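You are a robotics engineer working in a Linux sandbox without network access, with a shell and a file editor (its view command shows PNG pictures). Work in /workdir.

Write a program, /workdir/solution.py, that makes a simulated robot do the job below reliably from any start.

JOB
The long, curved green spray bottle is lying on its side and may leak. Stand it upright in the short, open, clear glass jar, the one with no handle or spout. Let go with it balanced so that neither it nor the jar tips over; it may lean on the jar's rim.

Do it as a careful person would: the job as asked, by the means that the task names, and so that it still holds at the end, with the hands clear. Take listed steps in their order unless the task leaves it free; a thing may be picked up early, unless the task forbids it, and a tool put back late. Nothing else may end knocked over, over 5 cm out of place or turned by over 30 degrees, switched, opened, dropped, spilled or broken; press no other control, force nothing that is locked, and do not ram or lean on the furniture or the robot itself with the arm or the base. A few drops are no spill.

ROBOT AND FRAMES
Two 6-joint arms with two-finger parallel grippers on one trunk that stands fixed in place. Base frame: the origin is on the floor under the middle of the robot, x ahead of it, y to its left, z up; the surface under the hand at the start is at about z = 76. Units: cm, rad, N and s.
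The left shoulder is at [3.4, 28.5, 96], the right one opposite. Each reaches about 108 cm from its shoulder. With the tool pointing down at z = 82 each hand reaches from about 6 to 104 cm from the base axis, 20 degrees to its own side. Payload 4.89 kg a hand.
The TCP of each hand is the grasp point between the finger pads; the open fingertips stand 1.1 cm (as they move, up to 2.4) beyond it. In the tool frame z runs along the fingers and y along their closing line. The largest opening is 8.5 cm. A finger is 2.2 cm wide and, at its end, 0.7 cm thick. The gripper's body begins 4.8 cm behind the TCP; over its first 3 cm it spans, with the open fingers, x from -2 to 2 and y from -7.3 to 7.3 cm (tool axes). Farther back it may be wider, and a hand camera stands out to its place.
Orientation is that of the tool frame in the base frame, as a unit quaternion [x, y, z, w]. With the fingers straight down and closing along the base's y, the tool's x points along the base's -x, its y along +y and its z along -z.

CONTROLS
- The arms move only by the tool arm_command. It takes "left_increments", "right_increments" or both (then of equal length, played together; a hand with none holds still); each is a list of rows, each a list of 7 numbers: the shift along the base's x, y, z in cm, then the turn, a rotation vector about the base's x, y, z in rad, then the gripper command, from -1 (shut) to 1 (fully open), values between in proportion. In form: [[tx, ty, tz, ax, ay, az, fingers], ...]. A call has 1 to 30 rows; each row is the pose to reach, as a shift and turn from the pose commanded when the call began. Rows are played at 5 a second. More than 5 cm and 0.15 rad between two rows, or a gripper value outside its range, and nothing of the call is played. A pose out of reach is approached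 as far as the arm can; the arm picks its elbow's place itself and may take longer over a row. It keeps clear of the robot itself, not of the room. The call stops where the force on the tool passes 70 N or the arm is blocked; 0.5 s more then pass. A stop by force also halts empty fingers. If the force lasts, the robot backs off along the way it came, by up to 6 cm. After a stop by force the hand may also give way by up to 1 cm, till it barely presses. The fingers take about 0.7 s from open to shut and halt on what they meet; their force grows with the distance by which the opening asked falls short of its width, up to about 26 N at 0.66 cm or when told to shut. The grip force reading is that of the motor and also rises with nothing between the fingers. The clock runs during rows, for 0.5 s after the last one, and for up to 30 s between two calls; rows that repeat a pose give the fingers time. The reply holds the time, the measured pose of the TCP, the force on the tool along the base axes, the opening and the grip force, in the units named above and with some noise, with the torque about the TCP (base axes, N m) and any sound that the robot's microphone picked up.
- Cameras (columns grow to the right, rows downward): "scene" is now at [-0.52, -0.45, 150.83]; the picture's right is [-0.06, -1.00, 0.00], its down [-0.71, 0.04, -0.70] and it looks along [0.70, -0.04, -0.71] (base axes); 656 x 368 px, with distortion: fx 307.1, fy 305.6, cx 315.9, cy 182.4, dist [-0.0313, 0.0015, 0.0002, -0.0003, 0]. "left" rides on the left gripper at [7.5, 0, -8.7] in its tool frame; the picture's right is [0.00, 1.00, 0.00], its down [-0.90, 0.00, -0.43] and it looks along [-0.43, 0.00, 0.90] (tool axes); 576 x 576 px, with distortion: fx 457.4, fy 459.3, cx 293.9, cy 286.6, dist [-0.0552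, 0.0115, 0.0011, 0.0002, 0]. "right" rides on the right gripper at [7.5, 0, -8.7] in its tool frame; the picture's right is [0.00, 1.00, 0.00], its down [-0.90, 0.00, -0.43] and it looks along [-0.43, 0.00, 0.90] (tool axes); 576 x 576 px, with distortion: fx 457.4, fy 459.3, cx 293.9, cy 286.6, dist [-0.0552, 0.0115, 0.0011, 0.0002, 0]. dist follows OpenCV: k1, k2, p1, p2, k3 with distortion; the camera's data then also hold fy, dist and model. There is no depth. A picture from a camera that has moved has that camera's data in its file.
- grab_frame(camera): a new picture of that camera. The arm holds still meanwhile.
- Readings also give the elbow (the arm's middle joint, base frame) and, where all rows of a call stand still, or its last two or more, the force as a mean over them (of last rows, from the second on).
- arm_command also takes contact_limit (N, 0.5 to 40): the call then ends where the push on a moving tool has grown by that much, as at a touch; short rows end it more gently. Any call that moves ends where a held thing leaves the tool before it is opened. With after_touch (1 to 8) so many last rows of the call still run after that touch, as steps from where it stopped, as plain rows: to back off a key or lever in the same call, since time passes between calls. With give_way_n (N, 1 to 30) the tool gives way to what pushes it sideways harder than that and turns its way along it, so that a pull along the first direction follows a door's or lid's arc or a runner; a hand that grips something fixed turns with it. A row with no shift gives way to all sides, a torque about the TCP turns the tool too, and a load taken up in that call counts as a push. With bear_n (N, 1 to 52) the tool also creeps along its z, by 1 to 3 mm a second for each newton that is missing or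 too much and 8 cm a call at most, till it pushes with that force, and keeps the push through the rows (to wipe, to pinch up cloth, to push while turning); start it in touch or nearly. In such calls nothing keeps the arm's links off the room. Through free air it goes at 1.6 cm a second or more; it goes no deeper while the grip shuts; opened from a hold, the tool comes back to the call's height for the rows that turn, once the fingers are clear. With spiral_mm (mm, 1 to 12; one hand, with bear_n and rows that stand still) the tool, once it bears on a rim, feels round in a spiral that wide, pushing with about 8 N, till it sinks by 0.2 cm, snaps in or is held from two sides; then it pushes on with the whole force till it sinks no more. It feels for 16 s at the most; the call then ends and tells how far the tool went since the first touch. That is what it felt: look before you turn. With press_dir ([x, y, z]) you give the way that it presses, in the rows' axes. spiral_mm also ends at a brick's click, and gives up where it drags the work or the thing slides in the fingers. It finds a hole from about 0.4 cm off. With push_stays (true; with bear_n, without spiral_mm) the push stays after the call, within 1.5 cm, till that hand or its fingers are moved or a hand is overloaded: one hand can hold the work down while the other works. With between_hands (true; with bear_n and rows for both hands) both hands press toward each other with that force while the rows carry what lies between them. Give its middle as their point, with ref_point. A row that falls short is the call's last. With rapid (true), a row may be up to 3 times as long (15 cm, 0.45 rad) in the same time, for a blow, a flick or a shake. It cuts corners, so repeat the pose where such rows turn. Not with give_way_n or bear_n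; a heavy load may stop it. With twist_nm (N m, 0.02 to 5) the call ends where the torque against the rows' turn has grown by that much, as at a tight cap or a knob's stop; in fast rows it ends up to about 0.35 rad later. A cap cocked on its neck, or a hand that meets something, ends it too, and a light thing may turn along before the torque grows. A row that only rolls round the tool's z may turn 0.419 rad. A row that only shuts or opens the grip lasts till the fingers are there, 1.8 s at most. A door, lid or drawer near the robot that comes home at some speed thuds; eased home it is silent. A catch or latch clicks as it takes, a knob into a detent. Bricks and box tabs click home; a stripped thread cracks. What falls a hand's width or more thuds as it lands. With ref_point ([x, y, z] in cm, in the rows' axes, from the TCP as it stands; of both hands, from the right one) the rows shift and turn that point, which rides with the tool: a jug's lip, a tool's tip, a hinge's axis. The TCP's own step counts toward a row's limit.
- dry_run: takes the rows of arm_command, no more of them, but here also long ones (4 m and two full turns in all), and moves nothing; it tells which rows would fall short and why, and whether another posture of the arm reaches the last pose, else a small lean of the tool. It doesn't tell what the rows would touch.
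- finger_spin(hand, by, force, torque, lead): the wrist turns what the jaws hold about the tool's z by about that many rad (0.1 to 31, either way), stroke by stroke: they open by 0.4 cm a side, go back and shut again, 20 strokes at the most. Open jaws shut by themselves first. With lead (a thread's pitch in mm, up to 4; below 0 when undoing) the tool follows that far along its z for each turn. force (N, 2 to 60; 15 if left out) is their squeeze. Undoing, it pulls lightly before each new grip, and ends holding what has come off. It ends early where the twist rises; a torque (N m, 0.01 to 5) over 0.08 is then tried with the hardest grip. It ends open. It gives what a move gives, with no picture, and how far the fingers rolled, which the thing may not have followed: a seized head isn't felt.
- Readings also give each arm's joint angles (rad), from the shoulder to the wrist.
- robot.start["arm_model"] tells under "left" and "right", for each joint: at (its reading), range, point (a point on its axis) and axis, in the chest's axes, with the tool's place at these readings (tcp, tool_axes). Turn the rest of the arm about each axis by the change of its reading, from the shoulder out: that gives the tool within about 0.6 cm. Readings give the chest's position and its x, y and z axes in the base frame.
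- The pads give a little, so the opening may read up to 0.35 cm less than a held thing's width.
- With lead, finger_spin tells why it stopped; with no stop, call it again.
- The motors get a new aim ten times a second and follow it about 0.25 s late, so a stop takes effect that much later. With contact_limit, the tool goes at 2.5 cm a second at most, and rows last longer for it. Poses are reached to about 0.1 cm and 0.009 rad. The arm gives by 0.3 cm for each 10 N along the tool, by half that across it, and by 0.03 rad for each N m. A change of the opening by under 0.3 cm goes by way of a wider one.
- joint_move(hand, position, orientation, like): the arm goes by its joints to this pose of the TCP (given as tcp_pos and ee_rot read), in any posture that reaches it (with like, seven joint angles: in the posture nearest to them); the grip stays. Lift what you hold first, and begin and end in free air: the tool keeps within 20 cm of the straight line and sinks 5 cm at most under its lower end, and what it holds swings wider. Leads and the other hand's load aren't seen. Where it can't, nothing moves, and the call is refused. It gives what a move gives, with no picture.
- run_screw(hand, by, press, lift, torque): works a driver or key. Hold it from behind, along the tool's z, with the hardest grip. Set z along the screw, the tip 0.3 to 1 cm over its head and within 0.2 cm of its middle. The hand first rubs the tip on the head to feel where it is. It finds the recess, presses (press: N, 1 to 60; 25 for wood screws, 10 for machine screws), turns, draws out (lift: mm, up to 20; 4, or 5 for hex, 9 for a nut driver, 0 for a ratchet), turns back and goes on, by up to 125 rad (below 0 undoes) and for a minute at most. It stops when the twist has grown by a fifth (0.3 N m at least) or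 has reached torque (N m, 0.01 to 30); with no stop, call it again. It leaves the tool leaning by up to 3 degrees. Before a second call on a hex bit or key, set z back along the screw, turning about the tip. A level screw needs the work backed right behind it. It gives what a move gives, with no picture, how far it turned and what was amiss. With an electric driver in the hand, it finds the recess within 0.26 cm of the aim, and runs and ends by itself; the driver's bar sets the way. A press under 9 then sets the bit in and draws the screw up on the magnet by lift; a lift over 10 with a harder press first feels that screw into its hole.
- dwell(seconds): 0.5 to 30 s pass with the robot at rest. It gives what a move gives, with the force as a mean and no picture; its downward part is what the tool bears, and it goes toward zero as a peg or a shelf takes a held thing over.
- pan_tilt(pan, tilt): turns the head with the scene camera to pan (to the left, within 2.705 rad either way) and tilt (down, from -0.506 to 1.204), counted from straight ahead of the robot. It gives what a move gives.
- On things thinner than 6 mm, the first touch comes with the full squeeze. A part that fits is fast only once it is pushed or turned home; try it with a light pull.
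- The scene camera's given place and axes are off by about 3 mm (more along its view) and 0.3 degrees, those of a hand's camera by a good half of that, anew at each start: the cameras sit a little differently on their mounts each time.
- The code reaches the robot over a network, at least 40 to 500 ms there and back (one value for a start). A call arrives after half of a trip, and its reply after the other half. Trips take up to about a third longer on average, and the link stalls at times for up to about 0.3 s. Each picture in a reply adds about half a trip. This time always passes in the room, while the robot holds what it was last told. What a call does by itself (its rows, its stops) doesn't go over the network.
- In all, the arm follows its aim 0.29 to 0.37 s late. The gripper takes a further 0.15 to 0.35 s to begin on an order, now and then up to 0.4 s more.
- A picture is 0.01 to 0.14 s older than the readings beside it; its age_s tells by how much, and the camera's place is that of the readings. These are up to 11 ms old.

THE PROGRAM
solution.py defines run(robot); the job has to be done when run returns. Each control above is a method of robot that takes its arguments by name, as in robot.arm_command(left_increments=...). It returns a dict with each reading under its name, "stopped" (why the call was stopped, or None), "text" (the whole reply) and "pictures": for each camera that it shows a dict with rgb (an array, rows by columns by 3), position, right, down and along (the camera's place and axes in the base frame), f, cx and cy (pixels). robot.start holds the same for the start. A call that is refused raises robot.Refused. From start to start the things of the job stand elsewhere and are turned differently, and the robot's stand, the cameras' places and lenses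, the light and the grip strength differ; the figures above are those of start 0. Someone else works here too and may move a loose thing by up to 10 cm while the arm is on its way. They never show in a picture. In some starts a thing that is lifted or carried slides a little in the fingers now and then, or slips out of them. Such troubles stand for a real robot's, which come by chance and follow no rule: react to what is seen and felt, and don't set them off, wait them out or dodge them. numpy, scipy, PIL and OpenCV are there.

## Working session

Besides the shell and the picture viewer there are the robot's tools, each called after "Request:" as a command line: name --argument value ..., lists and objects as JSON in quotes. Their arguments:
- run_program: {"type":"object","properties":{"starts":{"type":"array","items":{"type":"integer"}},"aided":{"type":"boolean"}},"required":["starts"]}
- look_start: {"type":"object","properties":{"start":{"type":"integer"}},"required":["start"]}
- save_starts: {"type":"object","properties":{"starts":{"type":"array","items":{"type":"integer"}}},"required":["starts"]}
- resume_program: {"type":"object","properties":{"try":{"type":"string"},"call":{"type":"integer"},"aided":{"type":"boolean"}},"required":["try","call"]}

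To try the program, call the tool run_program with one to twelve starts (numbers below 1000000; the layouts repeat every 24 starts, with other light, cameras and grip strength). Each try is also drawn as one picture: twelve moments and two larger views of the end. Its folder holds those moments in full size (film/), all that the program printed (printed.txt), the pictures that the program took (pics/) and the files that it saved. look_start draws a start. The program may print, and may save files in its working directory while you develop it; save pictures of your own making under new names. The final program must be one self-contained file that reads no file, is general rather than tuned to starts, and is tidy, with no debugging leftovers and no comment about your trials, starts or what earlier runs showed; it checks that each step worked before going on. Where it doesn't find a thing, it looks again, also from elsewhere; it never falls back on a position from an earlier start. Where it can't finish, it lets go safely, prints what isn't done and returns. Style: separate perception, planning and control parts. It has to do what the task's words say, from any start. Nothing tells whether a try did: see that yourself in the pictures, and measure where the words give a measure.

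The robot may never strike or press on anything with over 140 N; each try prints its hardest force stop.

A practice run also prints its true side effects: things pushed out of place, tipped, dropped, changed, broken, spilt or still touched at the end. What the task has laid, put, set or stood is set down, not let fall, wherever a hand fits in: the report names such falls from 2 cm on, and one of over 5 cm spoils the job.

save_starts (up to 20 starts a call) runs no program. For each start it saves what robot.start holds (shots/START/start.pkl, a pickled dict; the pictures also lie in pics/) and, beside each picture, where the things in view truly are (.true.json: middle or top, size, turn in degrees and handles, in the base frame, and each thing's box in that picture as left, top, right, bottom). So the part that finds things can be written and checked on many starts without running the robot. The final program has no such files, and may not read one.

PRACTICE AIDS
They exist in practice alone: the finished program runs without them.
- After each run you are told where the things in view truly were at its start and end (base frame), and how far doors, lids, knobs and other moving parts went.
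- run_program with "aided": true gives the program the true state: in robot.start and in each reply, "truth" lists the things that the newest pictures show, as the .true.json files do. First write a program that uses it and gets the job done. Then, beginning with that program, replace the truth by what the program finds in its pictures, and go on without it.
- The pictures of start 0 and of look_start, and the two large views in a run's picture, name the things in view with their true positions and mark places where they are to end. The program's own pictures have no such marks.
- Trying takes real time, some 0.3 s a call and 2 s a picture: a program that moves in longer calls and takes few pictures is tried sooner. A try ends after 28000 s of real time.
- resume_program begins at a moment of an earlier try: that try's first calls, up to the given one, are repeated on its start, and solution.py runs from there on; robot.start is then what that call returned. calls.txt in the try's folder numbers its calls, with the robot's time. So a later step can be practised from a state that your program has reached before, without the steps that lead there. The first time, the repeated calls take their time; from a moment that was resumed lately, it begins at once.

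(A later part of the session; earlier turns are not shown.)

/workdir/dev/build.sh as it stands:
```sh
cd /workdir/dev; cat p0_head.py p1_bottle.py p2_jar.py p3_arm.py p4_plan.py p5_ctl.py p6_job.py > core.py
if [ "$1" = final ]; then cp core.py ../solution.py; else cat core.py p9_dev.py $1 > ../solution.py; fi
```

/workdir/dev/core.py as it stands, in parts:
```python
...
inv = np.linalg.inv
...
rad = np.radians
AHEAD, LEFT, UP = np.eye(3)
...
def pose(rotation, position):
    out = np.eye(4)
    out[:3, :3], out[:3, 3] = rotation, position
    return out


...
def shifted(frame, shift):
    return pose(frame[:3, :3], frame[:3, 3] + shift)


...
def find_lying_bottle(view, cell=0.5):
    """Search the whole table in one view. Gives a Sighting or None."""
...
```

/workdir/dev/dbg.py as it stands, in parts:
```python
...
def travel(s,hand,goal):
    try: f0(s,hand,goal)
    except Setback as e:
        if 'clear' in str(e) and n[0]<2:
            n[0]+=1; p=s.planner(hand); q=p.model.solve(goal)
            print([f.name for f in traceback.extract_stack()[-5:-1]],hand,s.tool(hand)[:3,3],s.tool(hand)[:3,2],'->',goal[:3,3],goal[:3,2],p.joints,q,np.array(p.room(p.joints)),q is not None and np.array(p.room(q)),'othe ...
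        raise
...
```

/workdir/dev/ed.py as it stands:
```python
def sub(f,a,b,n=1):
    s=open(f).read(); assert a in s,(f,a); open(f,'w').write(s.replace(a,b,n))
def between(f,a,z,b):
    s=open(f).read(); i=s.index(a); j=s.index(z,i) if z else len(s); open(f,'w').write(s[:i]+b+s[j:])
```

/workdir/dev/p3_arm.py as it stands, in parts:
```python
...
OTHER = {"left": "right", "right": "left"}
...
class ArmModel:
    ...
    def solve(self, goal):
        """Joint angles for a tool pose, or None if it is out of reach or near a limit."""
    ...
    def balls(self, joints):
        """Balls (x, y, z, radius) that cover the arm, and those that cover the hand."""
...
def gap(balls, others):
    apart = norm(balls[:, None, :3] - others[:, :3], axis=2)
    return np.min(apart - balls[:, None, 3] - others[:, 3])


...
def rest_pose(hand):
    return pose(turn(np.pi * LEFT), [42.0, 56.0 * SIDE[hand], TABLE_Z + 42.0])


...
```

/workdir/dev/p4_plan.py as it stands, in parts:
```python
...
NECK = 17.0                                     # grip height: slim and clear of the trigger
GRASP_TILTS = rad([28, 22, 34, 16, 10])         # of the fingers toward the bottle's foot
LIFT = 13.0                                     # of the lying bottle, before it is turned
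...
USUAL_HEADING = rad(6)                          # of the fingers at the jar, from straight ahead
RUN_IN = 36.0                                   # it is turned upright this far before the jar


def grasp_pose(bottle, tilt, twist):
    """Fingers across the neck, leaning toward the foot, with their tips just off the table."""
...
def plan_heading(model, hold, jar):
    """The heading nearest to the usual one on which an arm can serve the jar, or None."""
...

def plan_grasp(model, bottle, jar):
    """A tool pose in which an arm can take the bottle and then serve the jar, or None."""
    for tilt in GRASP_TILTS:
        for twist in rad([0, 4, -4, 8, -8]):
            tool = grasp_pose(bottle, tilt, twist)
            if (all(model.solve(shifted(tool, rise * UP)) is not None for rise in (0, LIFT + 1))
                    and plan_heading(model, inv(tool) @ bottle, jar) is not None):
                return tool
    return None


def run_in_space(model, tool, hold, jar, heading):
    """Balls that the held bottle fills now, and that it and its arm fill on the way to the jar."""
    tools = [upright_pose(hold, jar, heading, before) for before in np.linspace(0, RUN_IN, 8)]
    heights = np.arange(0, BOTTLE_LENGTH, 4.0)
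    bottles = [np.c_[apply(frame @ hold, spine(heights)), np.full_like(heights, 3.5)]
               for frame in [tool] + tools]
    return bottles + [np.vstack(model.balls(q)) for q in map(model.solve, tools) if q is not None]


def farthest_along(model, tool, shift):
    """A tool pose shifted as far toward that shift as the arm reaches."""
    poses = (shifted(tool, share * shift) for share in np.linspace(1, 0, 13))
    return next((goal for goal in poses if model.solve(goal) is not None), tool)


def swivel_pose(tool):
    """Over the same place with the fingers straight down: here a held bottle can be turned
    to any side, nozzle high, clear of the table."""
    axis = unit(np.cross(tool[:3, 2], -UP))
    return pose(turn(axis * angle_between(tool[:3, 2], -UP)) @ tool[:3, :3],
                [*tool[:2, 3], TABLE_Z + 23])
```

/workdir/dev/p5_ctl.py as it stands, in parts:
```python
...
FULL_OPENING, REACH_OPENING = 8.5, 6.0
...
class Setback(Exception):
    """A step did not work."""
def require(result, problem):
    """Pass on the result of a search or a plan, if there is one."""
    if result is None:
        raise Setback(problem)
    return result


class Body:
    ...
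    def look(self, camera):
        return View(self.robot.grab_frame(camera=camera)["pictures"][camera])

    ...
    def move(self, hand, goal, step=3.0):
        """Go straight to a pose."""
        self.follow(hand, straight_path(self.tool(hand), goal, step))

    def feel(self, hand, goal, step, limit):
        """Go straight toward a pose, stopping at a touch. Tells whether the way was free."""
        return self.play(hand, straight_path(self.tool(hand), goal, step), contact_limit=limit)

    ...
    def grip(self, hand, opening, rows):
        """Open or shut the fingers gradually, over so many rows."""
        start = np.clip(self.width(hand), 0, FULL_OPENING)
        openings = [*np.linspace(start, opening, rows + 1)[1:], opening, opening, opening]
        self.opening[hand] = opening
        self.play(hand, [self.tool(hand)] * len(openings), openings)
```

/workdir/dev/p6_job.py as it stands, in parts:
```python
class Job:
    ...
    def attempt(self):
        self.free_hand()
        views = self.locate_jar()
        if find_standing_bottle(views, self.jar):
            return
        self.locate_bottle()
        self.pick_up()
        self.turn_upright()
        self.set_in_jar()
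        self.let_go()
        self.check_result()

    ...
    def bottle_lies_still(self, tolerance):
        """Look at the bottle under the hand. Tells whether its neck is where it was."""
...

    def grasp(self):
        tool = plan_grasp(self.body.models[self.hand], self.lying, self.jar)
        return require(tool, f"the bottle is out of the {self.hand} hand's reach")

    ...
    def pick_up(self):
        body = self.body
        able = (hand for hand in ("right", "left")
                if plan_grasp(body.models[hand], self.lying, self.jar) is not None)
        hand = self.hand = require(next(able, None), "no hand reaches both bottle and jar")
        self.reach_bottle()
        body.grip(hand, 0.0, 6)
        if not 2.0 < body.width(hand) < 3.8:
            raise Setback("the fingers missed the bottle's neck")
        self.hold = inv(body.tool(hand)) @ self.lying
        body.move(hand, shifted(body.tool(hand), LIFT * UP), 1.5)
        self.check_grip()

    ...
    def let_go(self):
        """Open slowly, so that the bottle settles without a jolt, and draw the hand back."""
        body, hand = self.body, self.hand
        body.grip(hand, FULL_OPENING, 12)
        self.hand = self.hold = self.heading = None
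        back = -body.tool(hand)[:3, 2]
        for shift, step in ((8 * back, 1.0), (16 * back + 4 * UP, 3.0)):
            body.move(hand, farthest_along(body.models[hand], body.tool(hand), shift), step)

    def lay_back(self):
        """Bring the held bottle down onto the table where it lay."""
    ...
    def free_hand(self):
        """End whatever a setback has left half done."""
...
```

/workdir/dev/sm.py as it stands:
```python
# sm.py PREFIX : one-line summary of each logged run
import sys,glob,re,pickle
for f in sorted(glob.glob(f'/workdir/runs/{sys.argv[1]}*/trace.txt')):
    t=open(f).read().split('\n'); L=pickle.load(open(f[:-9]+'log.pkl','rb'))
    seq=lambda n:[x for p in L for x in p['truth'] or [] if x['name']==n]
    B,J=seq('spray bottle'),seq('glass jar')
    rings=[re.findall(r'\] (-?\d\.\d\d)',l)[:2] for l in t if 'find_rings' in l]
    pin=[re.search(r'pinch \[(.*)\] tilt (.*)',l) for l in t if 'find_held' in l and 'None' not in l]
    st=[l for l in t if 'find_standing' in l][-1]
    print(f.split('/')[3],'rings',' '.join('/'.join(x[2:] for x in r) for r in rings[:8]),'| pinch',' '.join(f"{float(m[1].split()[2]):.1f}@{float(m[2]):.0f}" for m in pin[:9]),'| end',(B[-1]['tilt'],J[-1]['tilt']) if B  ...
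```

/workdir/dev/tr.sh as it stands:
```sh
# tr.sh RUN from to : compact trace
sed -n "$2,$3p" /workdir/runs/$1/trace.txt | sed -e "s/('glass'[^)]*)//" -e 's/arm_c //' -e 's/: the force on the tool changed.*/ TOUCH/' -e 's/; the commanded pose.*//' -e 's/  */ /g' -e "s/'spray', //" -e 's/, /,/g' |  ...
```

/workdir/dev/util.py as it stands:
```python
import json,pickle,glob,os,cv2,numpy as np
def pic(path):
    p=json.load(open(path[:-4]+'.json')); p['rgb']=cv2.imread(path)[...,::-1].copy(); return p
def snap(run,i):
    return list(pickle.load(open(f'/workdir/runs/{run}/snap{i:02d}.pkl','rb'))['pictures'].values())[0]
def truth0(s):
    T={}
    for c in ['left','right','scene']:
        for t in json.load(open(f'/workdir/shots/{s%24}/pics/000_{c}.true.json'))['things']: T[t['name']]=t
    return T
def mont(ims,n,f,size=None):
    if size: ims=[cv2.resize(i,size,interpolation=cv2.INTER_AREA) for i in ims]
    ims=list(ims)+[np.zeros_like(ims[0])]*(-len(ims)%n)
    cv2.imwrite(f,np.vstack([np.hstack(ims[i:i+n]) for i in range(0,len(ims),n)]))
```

```bash
cd /workdir/dev && python - <<'E'
from ed import *
sub('p4_plan.py',"GRASP_TILTS = rad([28, 22, 34, 16, 10])         # of the fingers toward the bottle's foot","GRASP_TILTS = rad([28, 22, 34, 16, 10, -15])    # of the fingers toward the bottle's foot")
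between('p4_plan.py',"def plan_grasp(","def run_in_space(",'''def plan_grasp(models, hand, bottle, jar):
    """A tool pose in which a hand can take and lift the bottle, clear of the resting other
    arm, and then serve the jar (unless that is None). None if there is no such pose."""
    model, other = models[hand], models[OTHER[hand]]
    resting = np.vstack(other.balls(other.solve(rest_pose(OTHER[hand]))))

    def fits(tool):
        joints = model.solve(tool)
        return joints is not None and gap(np.vstack(model.balls(joints)), resting) > 2.0

    def serves(hold):
        return jar is None or plan_heading(model, hold, jar + REACH_MARGIN * AHEAD) is not None

    for tilt in GRASP_TILTS:
        for twist in rad([0, 4, -4, 8, -8]):
            tool = grasp_pose(bottle, tilt, twist)
            stations = (tool, overlook_pose(model, tool), shifted(tool, (LIFT + REACH_MARGIN) * UP),
                        shifted(swivel_pose(tool), REACH_MARGIN * UP))
            if all(map(fits, stations)) and serves(inv(tool) @ bottle):
                return tool
    return None


def plan_hand(models, bottle, jar):
    """A hand that has such a grasp, or None."""
    return next((hand for hand in ("right", "left")
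                 if plan_grasp(models, hand, bottle, jar) is not None), None)


''')
sub('p4_plan.py',"""RUN_IN = 36.0                                   # it is turned upright this far before the jar
""","""RUN_IN = 36.0                                   # it is turned upright this far before the jar
REACH_MARGIN = 1.5                              # kept in hand when a grasp is planned
""")
sub('p4_plan.py',"""def swivel_pose(tool):""",'''def overlook_pose(model, grasp):
    """High over a grasp, where the hand's camera sees the whole bottle."""
    return farthest_along(model, grasp, 26 * UP)


def swivel_pose(tool):''')
sub('p6_job.py',"""        self.pick_up()
""","""        if plan_hand(self.body.models, self.lying, self.jar) is None:
            self.draw_nearer()
        self.pick_up(self.jar)
""")
between('p6_job.py',"    def grasp(self):","        body.grip(hand, 0.0, 6)",'''    def draw_nearer(self):
        """Lay the bottle nearer to the robot, where it can be taken the right way."""
        places = (shifted(self.lying, -way * AHEAD) for way in (6, 10))
        handy = (place for place in places if plan_hand(self.body.models, place, self.jar))
        place = require(next(handy, None), "no hand reaches both bottle and jar")
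        self.pick_up(None)
        self.lying = place
        self.free_hand()

    def reach_bottle(self, bound_for):
        """Bring the open fingers around the neck, following the bottle if it is moved."""
        body, hand = self.body, self.hand

        def grasp():
            return require(plan_grasp(body.models, hand, self.lying, bound_for),
                           f"the bottle is out of the {hand} hand's reach")

        body.opening[hand] = REACH_OPENING
        for _ in range(4):
            body.travel(hand, overlook_pose(body.models[hand], grasp()))
            sighting = find_lying_bottle(body.look(hand))
            self.lying = require(sighting, "the bottle is not under the hand").pose
            body.travel(hand, shifted(grasp(), 9 * UP))
            if self.bottle_lies_still(1.5):
                tool = grasp()
                body.move(hand, shifted(tool, 6 * UP))
                if body.feel(hand, tool, 0.5, 6.0) and self.bottle_lies_still(0.7):
                    return
                body.move(hand, shifted(tool, 9 * UP))
        raise Setback("the fingers did not get around the bottle")

    def pick_up(self, bound_for):
        """Lift the bottle with a hold fit for the jar it is bound for; for None, with any hold."""
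        body = self.body
        hand = self.hand = require(plan_hand(body.models, self.lying, bound_for),
                                   "no hand reaches the bottle")
        self.reach_bottle(bound_for)
''')
E
sh build.sh; time timeout 570 python sim.py "list(range(24))+[96,168,109,125,110,149]+list(range(200,400))" | cut -c1-260
```

```text
125 5 [30.7 10.1] 198 rl 11 [] {'l-juicetop': (0.6, 137)}
110 14 [37.6  2.2] 140 rrrr 12 [] {'arms': (0.4, 39)}
261 21 [46.2 19. ] 154 rrr 11 [] {'arms': (0.3, 41)}
313 1 [43.6 15.3] 183 rrrrr 14 [] {'arms': (0.1, 43)}
392 8 [37.8 20.8] 308 rr 13 [] {'b-other': (0.4, 89)}
Counter({'r': 221, 'l': 9})
real	4m22.763s
user	8m37.582s
sys	0m0.335s
```

```bash
cd /workdir/dev && python - <<'E'
from ed import *
sub('p6_job.py',"""        self.hand = self.hold = self.heading = None
        back = -body.tool(hand)[:3, 2]
        for shift, step in ((8 * back, 1.0), (16 * back + 4 * UP, 3.0)):
""","""        back = -body.tool(hand)[:3, 2]
        away = 12 * UP if self.heading is None else 16 * back + 4 * UP
        self.hand = self.hold = self.heading = None
        for shift, step in ((8 * back, 1.0), (away, 3.0)):
""")
E
sh build.sh; python sim.py "[110,261,313,109,96,9,21]" | cut -c1-200
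```

```text
Counter({'r': 7})
```

Request:
run_program --starts '[36,37,38,39,40,41,42,43,45,46,47]'

```text
start 36: the program ran to its end; ended at 107 s after 44 calls; force stops 0; side effects: none; picture: runs/018_start36/film.png
truly, at the start (base frame, cm): spray bottle middle [54.7, 8.7, 77.8], turned 122.0 degrees; glass jar middle [90.4, -14.2, 81.6], turned -90.0 degrees; jar lid middle [73.0, 20.0, 76.7], turned -90.0 degrees; washing tray middle [69.0, 46.0, 80.5], turned -88.0 degrees; sponge middle [85.0, 41.0, 77.6]; spray trigger middle [61.4, 2.4, 77.4], turned to -0.0 degrees (shut 0.0, open 16.0); spinner handle middle [68.5, -29.4, 77.2], turned 100.0 degrees; reducer body middle [69.7, -13.8, 78.3], turned -90.0 degrees; worn sealing ring middle [69.2, -22.8, 76.9], turned -90.0 degrees; reducer cover middle [69.6, -22.9, 76.6], turned -90.0 degrees; twist lid middle [89.3, -2.5, 101.3], turned -60.0 degrees; new diaphragm middle [89.8, 26.5, 76.5], turned -90.0 degrees; spares tray middle [90.0, 22.0, 77.1], turned -88.0 degrees; dial middle [94.0, 39.0, 80.8], turned to 0.0 degrees (shut 0.0, open 355.0); new sealing ring middle [90.2, 17.5, 76.5], turned -90.0 degrees
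truly, at the end (base frame, cm): spray bottle middle [90.4, -14.0, 92.8], turned 86.0 degrees; glass jar middle [90.4, -14.2, 81.6], turned -90.0 degrees; twist lid middle [89.3, -2.5, 101.3], turned -60.0 degrees; spray trigger middle [90.8, -11.8, 101.8], turned to -0.0 degrees (shut 0.0, open 16.0); reducer body middle [69.7, -13.8, 78.3], turned -90.0 degrees; worn sealing ring middle [69.2, -22.8, 76.9], turned -90.0 degrees; reducer cover middle [69.6, -22.9, 76.6], turned -90.0 degrees; valve housing middle [80.7, -18.5, 79.3], turned -90.0 degrees; sheet of squared paper middle [75.2, -18.4, 76.0], its own corners [[64.9, -1.9, 76.0], [64.9, -34.9, 76.0], [85.5, -34.9, 76.0], [85.5, -1.9, 76.0]], 100% lying open; juice bottle middle [89.3, -2.5, 88.8], turned -60.0 degrees; spinner handle middle [68.5, -29.4, 77.2], turned 100.0 degrees; tar flake middle [76.8, -25.1, 76.1], turned -90.0 degrees; small socket middle [76.7, -28.1, 76.6], turned 100.0 degrees; worn diaphragm middle [74.7, -4.9, 76.1], turned -90.0 degrees; nut middle [80.5, -7.5, 76.4], turned -90.0 degrees; small ratchet reverse lever middle [78.8, -32.6, 77.4], turned to 25.0 degrees (shut -25.0, open 25.0)
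truly, parts that move: spray trigger turns from 0 (shut) to 16 (open) degrees: -0 at the start, -0 to -0 on the way, -0 at the end; dial turns from 0 (shut) to 355 (open) degrees: 0 at the start, 0 to 0 on the way, 0 at the end; blender box lid turns from 0 (shut) to 150 (open) degrees: -0 at the start, -0 to -0 on the way, -0 at the end; champagne glass box lid turns from 0 (shut) to 150 (open) degrees: -0 at the start, -0 to -0 on the way, -0 at the end; small ratchet reverse lever turns from -25 (shut) to 25 (open) degrees: 25 at the start, 25 to 25 on the way, 25 at the end; small ratchet release button slides from 0 (shut) to 3 (open) mm: -0 at the start, -0 to -0 on the way, -0 at the end
Done: the bottle stands in the jar.

start 37: the program ran to its end; ended at 108 s after 46 calls; force stops 0; side effects: none; picture: runs/018_start37/film.png
truly, at the start (base frame, cm): spray bottle middle [49.7, 29.1, 77.8], turned 51.0 degrees; glass jar middle [100.4, 0.8, 81.6], turned -90.0 degrees; spray trigger middle [45.9, 20.7, 77.4], turned to -0.0 degrees (shut 0.0, open 16.0)
truly, at the end (base frame, cm): spray bottle middle [100.4, 0.6, 92.9], turned 91.0 degrees; glass jar middle [100.4, 0.8, 81.6], turned -90.0 degrees; twist lid middle [99.3, 12.6, 101.3], turned -60.0 degrees; spray trigger middle [100.8, 2.4, 102.0], turned to -0.0 degrees (shut 0.0, open 16.0); reducer body middle [79.7, 1.2, 78.3], turned -90.0 degrees; juice bottle middle [99.3, 12.6, 88.8], turned -60.0 degrees; worn sealing ring middle [79.2, -7.8, 76.9], turned -90.0 degrees; reducer cover middle [79.6, -7.9, 76.6], turned -90.0 degrees; valve housing middle [90.7, -3.5, 79.3], turned -90.0 degrees; sheet of squared paper middle [85.2, -3.4, 76.0], its own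 corners [[74.9, 13.1, 76.0], [74.9, -19.9, 76.0], [95.5, -19.9, 76.0], [95.5, 13.1, 76.0]], 100% lying open; spinner handle middle [78.5, -14.4, 77.2], turned 100.0 degrees; small socket middle [86.7, -13.1, 76.6], turned 100.0 degrees; blender box lid middle [106.5, -27.8, 105.1], turned to -0.0 degrees (shut 0.0, open 150.0); worn diaphragm middle [84.7, 10.1, 76.1], turned -90.0 degrees; nut middle [90.5, 7.5, 76.4], turned -90.0 degrees; flat screwdriver middle [92.6, -12.0, 77.1], turned 48.0 degrees
truly, parts that move: spray trigger turns from 0 (shut) to 16 (open) degrees: -0 at the start, -0 to -0 on the way, -0 at the end; blender box lid turns from 0 (shut) to 150 (open) degrees: -0 at the start, -0 to -0 on the way, -0 at the end; small ratchet reverse lever turns from -25 (shut) to 25 (open) degrees: 25 at the start, 25 to 25 on the way, 25 at the end; small ratchet release button slides from 0 (shut) to 3 (open) mm: -0 at the start, -0 to -0 on the way, -0 at the end; champagne glass box lid turns from 0 (shut) to 150 (open) degrees: -0 at the start, -0 to -0 on the way, -0 at the end
Done: the bottle stands in the jar.

start 38: the program ran to its end; ended at 97 s after 44 calls; force stops 0; side effects: none; picture: runs/018_start38/film.png
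truly, at the start (base frame, cm): spray bottle middle [47.9, 7.1, 77.8], turned -59.0 degrees; glass jar middle [95.4, -4.2, 81.6], turned -90.0 degrees; twist lid middle [94.4, 7.5, 101.3], turned -60.0 degrees; jar lid middle [78.0, 30.0, 76.7], turned -90.0 degrees; spinner handle middle [73.5, -19.4, 77.2], turned 100.0 degrees; spray trigger middle [41.2, 13.5, 77.4], turned to -0.0 degrees (shut 0.0, open 16.0); worn sealing ring middle [74.2, -12.8, 76.9], turned -90.0 degrees; reducer cover middle [74.6, -12.9, 76.6], turned -90.0 degrees; blue-striped spanner middle [80.8, 10.1, 76.3], turned -90.0 degrees; long spline bit middle [71.8, -37.2, 77.4], turned -102.0 degrees; worn diaphragm middle [79.7, 5.1, 76.1], turned -90.0 degrees; long spline bit middle [73.3, -37.5, 77.4], turned -102.0 degrees; reducer body middle [74.7, -3.8, 78.3], turned -90.0 degrees; small ratchet middle [79.9, -24.6, 77.1], turned -164.0 degrees
truly, at the end (base frame, cm): spray bottle middle [95.6, -4.3, 92.9], turned 86.0 degrees; glass jar middle [95.4, -4.2, 81.6], turned -90.0 degrees; twist lid middle [94.4, 7.5, 101.3], turned -60.0 degrees; spray trigger middle [95.8, -2.3, 101.9], turned to -0.0 degrees (shut 0.0, open 16.0); reducer body middle [74.7, -3.8, 78.3], turned -90.0 degrees; worn sealing ring middle [74.2, -12.8, 76.9], turned -90.0 degrees; reducer cover middle [74.6, -12.9, 76.6], turned -90.0 degrees; juice bottle middle [94.4, 7.5, 88.8], turned -60.0 degrees; valve housing middle [85.7, -8.5, 79.3], turned -90.0 degrees; sheet of squared paper middle [80.2, -8.4, 76.0], its own corners [[69.9, 8.1, 76.0], [69.9, -24.9, 76.0], [90.5, -24.9, 76.0], [90.5, 8.1, 76.0]], 100% lying open; spinner handle middle [73.5, -19.4, 77.2], turned 100.0 degrees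; tar flake middle [81.8, -15.1, 76.1], turned -90.0 degrees; small socket middle [81.7, -18.1, 76.6], turned 100.0 degrees; worn diaphragm middle [79.7, 5.1, 76.1], turned -90.0 degrees; nut middle [85.5, 2.5, 76.4], turned -90.0 degrees; small ratchet reverse lever middle [83.8, -22.6, 77.4], turned to 25.0 degrees (shut -25.0, open 25.0)
truly, parts that move: spray trigger turns from 0 (shut) to 16 (open) degrees: -0 at the start, -0 to -0 on the way, -0 at the end; blender box lid turns from 0 (shut) to 150 (open) degrees: -0 at the start, -0 to -0 on the way, -0 at the end; small ratchet reverse lever turns from -25 (shut) to 25 (open) degrees: 25 at the start, 25 to 25 on the way, 25 at the end; small ratchet release button slides from 0 (shut) to 3 (open) mm: -0 at the start, -0 to -0 on the way, -0 at the end; champagne glass box lid turns from 0 (shut) to 150 (open) degrees: -0 at the start, -0 to -0 on the way, -0 at the end
Done: the bottle stands in the jar.

start 39: the program ran to its end; ended at 175 s after 65 calls; force stops 0; side effects: none; picture: runs/018_start39/film.png
truly, at the start (base frame, cm): spray bottle middle [56.4, -6.7, 77.8], turned -53.0 degrees; glass jar middle [100.5, 5.8, 81.6], turned -90.0 degrees; long spline bit middle [76.8, -27.2, 77.4], turned -102.0 degrees; long spline bit middle [78.3, -27.5, 77.4], turned -102.0 degrees; spray trigger middle [49.1, -1.0, 77.4], turned to -0.0 degrees (shut 0.0, open 16.0); long hex bit middle [79.8, -27.7, 77.4], turned -102.0 degrees; long hex bit middle [81.4, -28.1, 77.4], turned -102.0 degrees; spinner handle middle [78.5, -9.4, 77.2], turned 100.0 degrees
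truly, at the end (base frame, cm): spray bottle middle [100.2, 6.0, 92.8], turned 176.0 degrees; glass jar middle [100.5, 5.8, 81.6], turned -90.0 degrees; twist lid middle [99.4, 17.5, 101.3], turned -60.0 degrees; spray trigger middle [100.7, 8.4, 101.7], turned to -0.0 degrees (shut 0.0, open 16.0); reducer body middle [79.7, 6.2, 78.3], turned -90.0 degrees; juice bottle middle [99.4, 17.5, 88.8], turned -60.0 degrees; worn sealing ring middle [79.2, -2.8, 76.9], turned -90.0 degrees; reducer cover middle [79.6, -2.9, 76.6], turned -90.0 degrees; valve housing middle [90.7, 1.5, 79.3], turned -90.0 degrees; spinner handle middle [78.6, -9.4, 77.2], turned 99.0 degrees; sheet of squared paper middle [85.2, 1.6, 76.0], its own corners [[74.9, 18.1, 76.0], [74.9, -14.9, 76.0], [95.5, -14.9, 76.0], [95.5, 18.1, 76.0]], 100% lying open; small socket middle [86.7, -8.2, 76.6], turned 99.0 degrees; worn diaphragm middle [84.7, 15.1, 76.1], turned -90.0 degrees; nut middle [90.6, 12.5, 76.4], turned -90.0 degrees; small ratchet reverse lever middle [88.8, -12.6, 77.4], turned to 25.0 degrees (shut -25.0, open 25.0); small ratchet middle [84.9, -14.6, 77.1], turned -164.0 degrees
truly, parts that move: spray trigger turns from 0 (shut) to 16 (open) degrees: -0 at the start, -0 to -0 on the way, -0 at the end; blender box lid turns from 0 (shut) to 150 (open) degrees: -0 at the start, -0 to -0 on the way, -0 at the end; small ratchet reverse lever turns from -25 (shut) to 25 (open) degrees: 25 at the start, 25 to 25 on the way, 25 at the end; small ratchet release button slides from 0 (shut) to 3 (open) mm: -0 at the start, -0 to -0 on the way, -0 at the end; champagne glass box lid turns from 0 (shut) to 150 (open) degrees: -0 at the start, -0 to -0 on the way, -0 at the end
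Setback: the right arm was stopped in row 9 (right hand): the held thing left the tool; the commanded pose is now the measured one
Done: the bottle stands in the jar.

start 40: the program ran to its end; ended at 100 s after 42 calls; force stops 0; side effects: none; picture: runs/018_start40/film.png
truly, at the start (base frame, cm): spray bottle middle [48.8, 14.6, 77.8], turned -101.0 degrees; glass jar middle [100.4, 0.8, 81.6], turned -90.0 degrees; spray trigger middle [48.2, 23.8, 77.4], turned to -0.0 degrees (shut 0.0, open 16.0); spinner handle middle [78.5, -14.4, 77.2], turned 100.0 degrees; jar lid middle [83.0, 35.0, 76.7], turned -90.0 degrees; worn sealing ring middle [79.2, -7.8, 76.9], turned -90.0 degrees; reducer cover middle [79.6, -7.9, 76.6], turned -90.0 degrees; reducer body middle [79.7, 1.2, 78.3], turned -90.0 degrees; long spline bit middle [76.8, -32.1, 77.4], turned -102.0 degrees
truly, at the end (base frame, cm): spray bottle middle [100.5, 1.0, 92.8], turned -135.0 degrees; glass jar middle [100.4, 0.8, 81.6], turned -90.0 degrees; twist lid middle [99.3, 12.6, 101.3], turned -60.0 degrees; spray trigger middle [100.9, 3.4, 101.7], turned to -0.0 degrees (shut 0.0, open 16.0); reducer body middle [79.7, 1.2, 78.3], turned -90.0 degrees; worn sealing ring middle [79.2, -7.8, 76.9], turned -90.0 degrees; reducer cover middle [79.6, -7.9, 76.6], turned -90.0 degrees; juice bottle middle [99.3, 12.6, 88.8], turned -60.0 degrees; valve housing middle [90.7, -3.5, 79.3], turned -90.0 degrees; sheet of squared paper middle [85.2, -3.4, 76.0], its own corners [[74.9, 13.1, 76.0], [74.9, -19.9, 76.0], [95.5, -19.9, 76.0], [95.5, 13.1, 76.0]], 100% lying open; spinner handle middle [78.5, -14.4, 77.2], turned 100.0 degrees; tar flake middle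 [86.8, -10.1, 76.1], turned -90.0 degrees; small socket middle [86.7, -13.1, 76.6], turned 100.0 degrees; worn diaphragm middle [84.7, 10.1, 76.1], turned -90.0 degrees; small ratchet reverse lever middle [88.9, -17.6, 77.4], turned to 25.0 degrees (shut -25.0, open 25.0); nut middle [90.5, 7.5, 76.4], turned -90.0 degrees
truly, parts that move: spray trigger turns from 0 (shut) to 16 (open) degrees: -0 at the start, -0 to -0 on the way, -0 at the end; blender box lid turns from 0 (shut) to 150 (open) degrees: -0 at the start, -0 to -0 on the way, -0 at the end; small ratchet reverse lever turns from -25 (shut) to 25 (open) degrees: 25 at the start, 25 to 25 on the way, 25 at the end; small ratchet release button slides from 0 (shut) to 3 (open) mm: -0 at the start, -0 to -0 on the way, -0 at the end; champagne glass box lid turns from 0 (shut) to 150 (open) degrees: -0 at the start, -0 to -0 on the way, -0 at the end
Done: the bottle stands in the jar.

start 41: the program ran to its end; ended at 153 s after 63 calls; force stops 0; side effects: none; picture: runs/018_start41/film.png
truly, at the start (base frame, cm): spray bottle middle [54.5, 8.2, 77.8], turned 80.0 degrees; glass jar middle [95.4, -9.2, 81.6], turned -90.0 degrees; spray trigger middle [55.3, -1.0, 77.4], turned to -0.0 degrees (shut 0.0, open 16.0); spinner handle middle [73.5, -24.4, 77.2], turned 100.0 degrees; worn sealing ring middle [74.2, -17.8, 76.9], turned -90.0 degrees; reducer cover middle [74.6, -17.9, 76.6], turned -90.0 degrees
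truly, at the end (base frame, cm): spray bottle middle [95.4, -8.7, 93.0], turned -76.0 degrees; glass jar middle [95.4, -9.2, 81.6], turned -90.0 degrees; twist lid middle [94.3, 2.6, 101.3], turned -60.0 degrees; spray trigger middle [96.1, -10.1, 102.1], turned to -0.0 degrees (shut 0.0, open 16.0); reducer body middle [74.7, -8.8, 78.3], turned -90.0 degrees; juice bottle middle [94.3, 2.6, 88.8], turned -60.0 degrees; worn sealing ring middle [74.2, -17.8, 76.9], turned -90.0 degrees; valve housing middle [85.7, -13.5, 79.3], turned -90.0 degrees; reducer cover middle [74.6, -17.9, 76.6], turned -90.0 degrees; sheet of squared paper middle [80.2, -13.4, 76.0], its own corners [[69.9, 3.1, 76.0], [69.9, -29.9, 76.0], [90.5, -29.9, 76.0], [90.5, 3.1, 76.0]], 100% lying open; spinner handle middle [73.5, -24.4, 77.2], turned 100.0 degrees; tar flake middle [81.8, -20.1, 76.1], turned -90.0 degrees; worn diaphragm middle [79.7, 0.1, 76.1], turned -90.0 degrees; small socket middle [81.7, -23.1, 76.6], turned 100.0 degrees; nut middle [85.5, -2.5, 76.4], turned -90.0 degrees; diaphragm plate middle [85.5, -2.5, 76.1], turned -90.0 degrees
truly, parts that move: spray trigger turns from 0 (shut) to 16 (open) degrees: -0 at the start, -0 to -0 on the way, -0 at the end; blender box lid turns from 0 (shut) to 150 (open) degrees: -0 at the start, -0 to -0 on the way, -0 at the end; small ratchet reverse lever turns from -25 (shut) to 25 (open) degrees: 25 at the start, 25 to 25 on the way, 25 at the end; small ratchet release button slides from 0 (shut) to 3 (open) mm: -0 at the start, -0 to -0 on the way, -0 at the end; champagne glass box lid turns from 0 (shut) to 150 (open) degrees: -0 at the start, -0 to -0 on the way, -0 at the end
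Setback: the right arm was stopped in row 7 (right hand): the held thing left the tool; the commanded pose is now the measured one
Done: the bottle stands in the jar.

start 42: the program ran to its end; ended at 92 s after 41 calls; force stops 0; side effects: none; picture: runs/018_start42/film.png
truly, at the start (base frame, cm): spray bottle middle [47.5, -18.3, 77.8], turned -77.0 degrees; glass jar middle [95.4, -4.2, 81.6], turned -90.0 degrees; spray trigger middle [43.2, -10.2, 77.4], turned to -0.0 degrees (shut 0.0, open 16.0); long spline bit middle [71.8, -37.1, 77.4], turned -102.0 degrees
truly, at the end (base frame, cm): spray bottle middle [95.5, -3.9, 92.8], turned -14.0 degrees; glass jar middle [95.4, -4.2, 81.6], turned -90.0 degrees; twist lid middle [94.3, 7.6, 101.3], turned -60.0 degrees; spray trigger middle [95.9, -1.6, 101.7], turned to -0.0 degrees (shut 0.0, open 16.0); reducer body middle [74.7, -3.8, 78.3], turned -90.0 degrees; worn sealing ring middle [74.2, -12.8, 76.9], turned -90.0 degrees; reducer cover middle [74.6, -12.9, 76.6], turned -90.0 degrees; valve housing middle [85.7, -8.5, 79.3], turned -90.0 degrees; sheet of squared paper middle [80.2, -8.4, 76.0], its own corners [[69.9, 8.1, 76.0], [69.9, -24.9, 76.0], [90.5, -24.9, 76.0], [90.5, 8.1, 76.0]], 100% lying open; spinner handle middle [73.5, -19.4, 77.2], turned 100.0 degrees; juice bottle middle [94.3, 7.6, 88.8], turned -60.0 degrees; tar flake middle [81.8, -15.1, 76.1], turned -90.0 degrees; small socket middle [81.7, -18.1, 76.6], turned 100.0 degrees; worn diaphragm middle [79.7, 5.1, 76.1], turned -90.0 degrees; nut middle [85.5, 2.5, 76.4], turned -90.0 degrees; small ratchet reverse lever middle [83.9, -22.6, 77.4], turned to 25.0 degrees (shut -25.0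, open 25.0)
truly, parts that move: spray trigger turns from 0 (shut) to 16 (open) degrees: -0 at the start, -0 to -0 on the way, -0 at the end; blender box lid turns from 0 (shut) to 150 (open) degrees: -0 at the start, -0 to -0 on the way, -0 at the end; small ratchet reverse lever turns from -25 (shut) to 25 (open) degrees: 25 at the start, 25 to 25 on the way, 25 at the end; small ratchet release button slides from 0 (shut) to 3 (open) mm: -0 at the start, -0 to -0 on the way, -0 at the end; champagne glass box lid turns from 0 (shut) to 150 (open) degrees: -0 at the start, -0 to -0 on the way, -0 at the end
Done: the bottle stands in the jar.

start 43: the program ran to its end; ended at 93 s after 41 calls; force stops 0; side effects: none; picture: runs/018_start43/film.png
truly, at the start (base frame, cm): spray bottle middle [52.0, -17.7, 77.8], turned -122.0 degrees; glass jar middle [100.4, -4.2, 81.6], turned -90.0 degrees; spray trigger middle [54.7, -8.9, 77.4], turned to -0.0 degrees (shut 0.0, open 16.0); reducer body middle [79.7, -3.8, 78.3], turned -90.0 degrees
truly, at the end (base frame, cm): spray bottle middle [100.3, -3.9, 92.8], turned 160.0 degrees; glass jar middle [100.4, -4.2, 81.6], turned -90.0 degrees; twist lid middle [99.4, 7.5, 101.3], turned -60.0 degrees; spray trigger middle [100.7, -1.6, 101.7], turned to -0.0 degrees (shut 0.0, open 16.0); reducer body middle [79.7, -3.8, 78.3], turned -90.0 degrees; worn sealing ring middle [79.2, -12.8, 76.9], turned -90.0 degrees; reducer cover middle [79.6, -12.9, 76.6], turned -90.0 degrees; valve housing middle [90.7, -8.5, 79.3], turned -90.0 degrees; sheet of squared paper middle [85.2, -8.4, 76.0], its own corners [[74.9, 8.1, 76.0], [74.9, -24.9, 76.0], [95.5, -24.9, 76.0], [95.5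, 8.1, 76.0]], 100% lying open; spinner handle middle [78.5, -19.4, 77.2], turned 100.0 degrees; juice bottle middle [99.4, 7.5, 88.8], turned -60.0 degrees; small socket middle [86.7, -18.1, 76.6], turned 100.0 degrees; worn diaphragm middle [84.7, 5.1, 76.1], turned -90.0 degrees; nut middle [90.5, 2.5, 76.4], turned -90.0 degrees; diaphragm plate middle [90.5, 2.5, 76.1], turned -90.0 degrees; small ratchet reverse lever middle [88.8, -22.6, 77.4], turned to 25.0 degrees (shut -25.0, open 25.0)
truly, parts that move: spray trigger turns from 0 (shut) to 16 (open) degrees: -0 at the start, -0 to -0 on the way, -0 at the end; blender box lid turns from 0 (shut) to 150 (open) degrees: -0 at the start, -0 to -0 on the way, -0 at the end; small ratchet reverse lever turns from -25 (shut) to 25 (open) degrees: 25 at the start, 25 to 25 on the way, 25 at the end; small ratchet release button slides from 0 (shut) to 3 (open) mm: -0 at the start, -0 to -0 on the way, -0 at the end; champagne glass box lid turns from 0 (shut) to 150 (open) degrees: -0 at the start, -0 to -0 on the way, -0 at the end
Done: the bottle stands in the jar.

start 45: the program ran to its end; ended at 93 s after 42 calls; force stops 0; side effects: none; picture: runs/018_start45/film.png
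truly, at the start (base frame, cm): spray bottle middle [50.3, 23.5, 77.8], turned -61.0 degrees; glass jar middle [100.4, 0.8, 81.6], turned -90.0 degrees; spray trigger middle [43.9, 30.1, 77.4], turned to -0.0 degrees (shut 0.0, open 16.0); jar lid middle [83.0, 35.0, 76.7], turned -90.0 degrees; washing tray middle [79.0, 61.0, 80.5], turned -88.0 degrees; spinner handle middle [78.5, -14.4, 77.2], turned 100.0 degrees
truly, at the end (base frame, cm): spray bottle middle [100.7, 0.8, 92.9], turned 73.0 degrees; glass jar middle [100.4, 0.8, 81.6], turned -90.0 degrees; twist lid middle [99.3, 12.6, 101.3], turned -60.0 degrees; spray trigger middle [100.8, 2.8, 101.9], turned to -0.0 degrees (shut 0.0, open 16.0); reducer body middle [79.7, 1.2, 78.3], turned -90.0 degrees; worn sealing ring middle [79.2, -7.8, 76.9], turned -90.0 degrees; reducer cover middle [79.6, -7.9, 76.6], turned -90.0 degrees; valve housing middle [90.7, -3.5, 79.3], turned -90.0 degrees; juice bottle middle [99.3, 12.6, 88.8], turned -60.0 degrees; sheet of squared paper middle [85.2, -3.4, 76.0], its own corners [[74.9, 13.1, 76.0], [74.9, -19.9, 76.0], [95.5, -19.9, 76.0], [95.5, 13.1, 76.0]], 100% lying open; spinner handle middle [78.5, -14.4, 77.2], turned 100.0 degrees; tar flake middle [86.8, -10.1, 76.1], turned -90.0 degrees; small socket middle [86.7, -13.1, 76.6], turned 100.0 degrees; worn diaphragm middle [84.7, 10.1, 76.1], turned -90.0 degrees; nut middle [90.5, 7.5, 76.4], turned -90.0 degrees; flat screwdriver middle [92.6, -12.0, 77.1], turned 48.0 degrees
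truly, parts that move: spray trigger turns from 0 (shut) to 16 (open) degrees: -0 at the start, -0 to -0 on the way, -0 at the end; blender box lid turns from 0 (shut) to 150 (open) degrees: -0 at the start, -0 to -0 on the way, -0 at the end; small ratchet reverse lever turns from -25 (shut) to 25 (open) degrees: 25 at the start, 25 to 25 on the way, 25 at the end; small ratchet release button slides from 0 (shut) to 3 (open) mm: -0 at the start, -0 to -0 on the way, -0 at the end; champagne glass box lid turns from 0 (shut) to 150 (open) degrees: -0 at the start, -0 to -0 on the way, -0 at the end
Done: the bottle stands in the jar.

start 46: the program ran to its end; ended at 161 s after 70 calls; force stops 0; side effects: none; picture: runs/018_start46/film.png
truly, at the start (base frame, cm): spray bottle middle [57.0, -13.5, 77.8], turned -94.0 degrees; glass jar middle [100.4, 0.8, 81.6], turned -90.0 degrees
truly, at the end (base frame, cm): spray bottle middle [100.4, 0.8, 92.9], turned -54.0 degrees; glass jar middle [100.4, 0.8, 81.6], turned -90.0 degrees; twist lid middle [99.4, 12.5, 101.3], turned -60.0 degrees; spray trigger middle [101.1, -1.1, 101.9], turned to -0.0 degrees (shut 0.0, open 16.0); reducer body middle [79.7, 1.2, 78.3], turned -90.0 degrees; worn sealing ring middle [79.2, -7.8, 76.9], turned -90.0 degrees; reducer cover middle [79.6, -7.9, 76.6], turned -90.0 degrees; valve housing middle [90.7, -3.5, 79.3], turned -90.0 degrees; sheet of squared paper middle [85.2, -3.4, 76.0], its own corners [[74.9, 13.1, 76.0], [74.9, -19.9, 76.0], [95.5, -19.9, 76.0], [95.5, 13.1, 76.0]], 100% lying open; juice bottle middle [99.4, 12.5, 88.8], turned -60.0 degrees; spinner handle middle [78.5, -14.4, 77.2], turned 100.0 degrees; worn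 diaphragm middle [84.7, 10.1, 76.1], turned -90.0 degrees; tar flake middle [86.8, -10.1, 76.1], turned -90.0 degrees; nut middle [90.5, 7.5, 76.4], turned -90.0 degrees; small socket middle [86.7, -13.1, 76.6], turned 100.0 degrees; diaphragm plate middle [90.5, 7.5, 76.1], turned -90.0 degrees
truly, parts that move: blender box lid turns from 0 (shut) to 150 (open) degrees: -0 at the start, -0 to -0 on the way, -0 at the end; small ratchet reverse lever turns from -25 (shut) to 25 (open) degrees: 25 at the start, 25 to 25 on the way, 25 at the end; small ratchet release button slides from 0 (shut) to 3 (open) mm: -0 at the start, -0 to -0 on the way, -0 at the end; spray trigger turns from 0 (shut) to 16 (open) degrees: -0 at the start, -0 to -0 on the way, -0 at the end; champagne glass box lid turns from 0 (shut) to 150 (open) degrees: -0 at the start, -0 to -0 on the way, -0 at the end
Setback: the right arm was stopped in row 9 (right hand): the held thing left the tool; the commanded pose is now the measured one
Done: the bottle stands in the jar.

start 47: the program ran to its end; ended at 106 s after 42 calls; force stops 0; side effects: none; picture: runs/018_start47/film.png
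truly, at the start (base frame, cm): spray bottle middle [48.7, 18.8, 77.8], turned 83.0 degrees; glass jar middle [95.4, -4.2, 81.6], turned -90.0 degrees; spray trigger middle [49.9, 9.7, 77.4], turned to -0.0 degrees (shut 0.0, open 16.0); jar lid middle [78.0, 30.0, 76.7], turned -90.0 degrees; spinner handle middle [73.5, -19.4, 77.2], turned 100.0 degrees; washing tray middle [74.0, 56.0, 80.5], turned -88.0 degrees
truly, at the end (base frame, cm): spray bottle middle [95.1, -4.7, 93.0], turned 92.0 degrees; glass jar middle [95.4, -4.2, 81.6], turned -90.0 degrees; twist lid middle [94.3, 7.6, 101.3], turned -60.0 degrees; spray trigger middle [95.5, -3.2, 102.1], turned to -0.0 degrees (shut 0.0, open 16.0); reducer body middle [74.7, -3.8, 78.3], turned -90.0 degrees; worn sealing ring middle [74.2, -12.8, 76.9], turned -90.0 degrees; juice bottle middle [94.3, 7.6, 88.8], turned -60.0 degrees; reducer cover middle [74.6, -12.9, 76.6], turned -90.0 degrees; valve housing middle [85.7, -8.5, 79.3], turned -90.0 degrees; sheet of squared paper middle [80.2, -8.4, 76.0], its own corners [[69.9, 8.1, 76.0], [69.9, -24.9, 76.0], [90.5, -24.9, 76.0], [90.5, 8.1, 76.0]], 100% lying open; spinner handle middle [73.5, -19.4, 77.2], turned 100.0 degrees; tar flake middle [81.8, -15.1, 76.1], turned -90.0 degrees; small socket middle [81.7, -18.1, 76.6], turned 100.0 degrees; worn diaphragm middle [79.7, 5.1, 76.1], turned -90.0 degrees; nut middle [85.5, 2.5, 76.4], turned -90.0 degrees; diaphragm plate middle [85.5, 2.5, 76.1], turned -90.0 degrees
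truly, parts that move: spray trigger turns from 0 (shut) to 16 (open) degrees: -0 at the start, -0 to -0 on the way, -0 at the end; blender box lid turns from 0 (shut) to 150 (open) degrees: -0 at the start, -0 to -0 on the way, -0 at the end; small ratchet reverse lever turns from -25 (shut) to 25 (open) degrees: 25 at the start, 25 to 25 on the way, 25 at the end; small ratchet release button slides from 0 (shut) to 3 (open) mm: -0 at the start, -0 to -0 on the way, -0 at the end; champagne glass box lid turns from 0 (shut) to 150 (open) degrees: -0 at the start, -0 to -0 on the way, -0 at the end
Done: the bottle stands in the jar.
```

```bash
cd /workdir/dev; python sm.py 018 | cut -c1-230; grep -c TOUCH /dev/null; for r in 36 37 39 41 46 47; do echo $r; sh tr.sh 018_start$r 1 200 | grep "stopped\|heard" | grep -v ">>>" | cut -c1-170; done
```

```text
018_start36 rings 36/10 49/13 50/13 45/17 46/14 32/14 | pinch 17.1@29 17.1@28 17.1@28 17.2@29 17.3@28 | end  z [-0.02 0.01 1. ] sup [0.69 0.88]
018_start37 rings 37/10 52/16 52/13 45/13 47/14 30/13 | pinch 17.9@32 17.7@32 17.7@32 17.9@33 17.8@33 | end  z [-0.01 -0.04 1. ] sup [0.72 0.93]
018_start38 rings 38/10 50/12 51/15 44/14 45/11 33/13 | pinch 17.3@30 17.4@28 17.4@28 17.6@28 17.8@28 | end  z [-0.04 -0.03 1. ] sup [0.66 0.9 ]
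018_start39 rings 31/11 35/10 48/15 50/14 43/14 45/13 24/13 | pinch 17.9@32 17.9@32 17.9@32 18.6@31 18.6@31 | end  z [0.01 0.01 1. ] sup [0.73 0.95]
018_start40 rings 38/10 47/12 48/14 44/16 31/16 | pinch 17.5@31 17.3@30 17.5@30 17.7@30 | end  z [-0.02 0.01 1. ] sup [0.7 0.87]
018_start41 rings 47/09 46/11 49/13 49/16 40/14 33/12 | pinch 17.5@29 17.5@30 17.4@29 17.6@28 | end  z [-0.04 0.07 1. ] sup [0.66 0.9 ]
018_start42 rings 40/11 48/12 48/14 45/16 29/13 | pinch 17.1@28 17.1@27 17.2@28 17.2@28 | end  z [-0.02 0.02 1. ] sup [0.65 0.91]
018_start43 rings 39/11 47/14 50/13 42/15 31/13 | pinch 17.2@29 17.1@29 17.2@29 17.2@29 | end  z [-0. 0.02 1. ] sup [0.71 0.92]
018_start45 rings 40/10 47/15 48/13 45/14 30/16 | pinch 17.2@29 17.1@28 17.3@29 17.4@29 | end  z [-0.04 -0.02 1. ] sup [0.69 0.95]
018_start46 rings 39/11 35/11 48/14 50/16 40/13 37/12 39/13 35/13 | pinch 17.5@28 17.5@28 18.2@28 18.2@28 18.1@27 18.2@27 | end  z [-0.01 0.02 1. ] sup [0.74 0.87]
018_start47 rings 40/11 50/12 51/15 43/12 31/12 | pinch 17.8@29 17.7@29 17.8@29 17.7@29 | end  z [ 0. -0.08 1. ] sup [0.73 0.89]
0
36
91.8 r 22 [89.21,-15.75,94.55] F [1.3,0.1,0.1] T [-0.02,0.01,0.01] w 3.08 stopped in row 13 (right hand) TOUCH
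37
95.9 r 22 [99.36,-0.76,95.03] F [0.3,0.0,0.7] T [0.03,-0.04,0.03] w 3.01 stopped in row 15 (right hand) TOUCH
39
43.5 r 9 [54.57,-6.52,91.94] F [0.0,-0.3,-1.3] T [0.0,0.0,-0.01] w 0.03 stopped in row 9 (right hand): the held thing left the tool
158.7 r 21 [98.6,4.55,95.76] F [0.8,0.4,-0.2] T [-0.04,-0.04,0.01] w 2.8 stopped in row 14 (right hand) TOUCH
41
40.7 r 7 [55.25,6.6,99.12] F [-1.0,0.0,0.3] T [-0.01,0.01,0.02] w 0.0 stopped in row 7 (right hand): the held thing left the tool
141.1 r 21 [94.59,-8.39,94.79] F [0.0,-0.4,0.1] T [-0.01,-0.04,-0.01] w 2.98 stopped in row 13 (right hand) TOUCH
46
43.8 r 20 [57.96,-10.42,99.13] F [-0.3,0.3,-0.4] T [-0.03,-0.01,-0.05] w 0.0 stopped in row 9 (right hand): the held thing left the tool
148.3 r 21 [98.55,2.19,95.13] F [-0.1,0.2,1.6] T [0.04,-0.05,-0.03] w 2.91 stopped in row 14 (right hand) TOUCH
47
91.2 r 21 [93.9,-5.28,94.9] F [0.6,-0.1,0.7] T [0.0,-0.03,-0.01] w 2.95 stopped in row 14 (right hand) TOUCH
```

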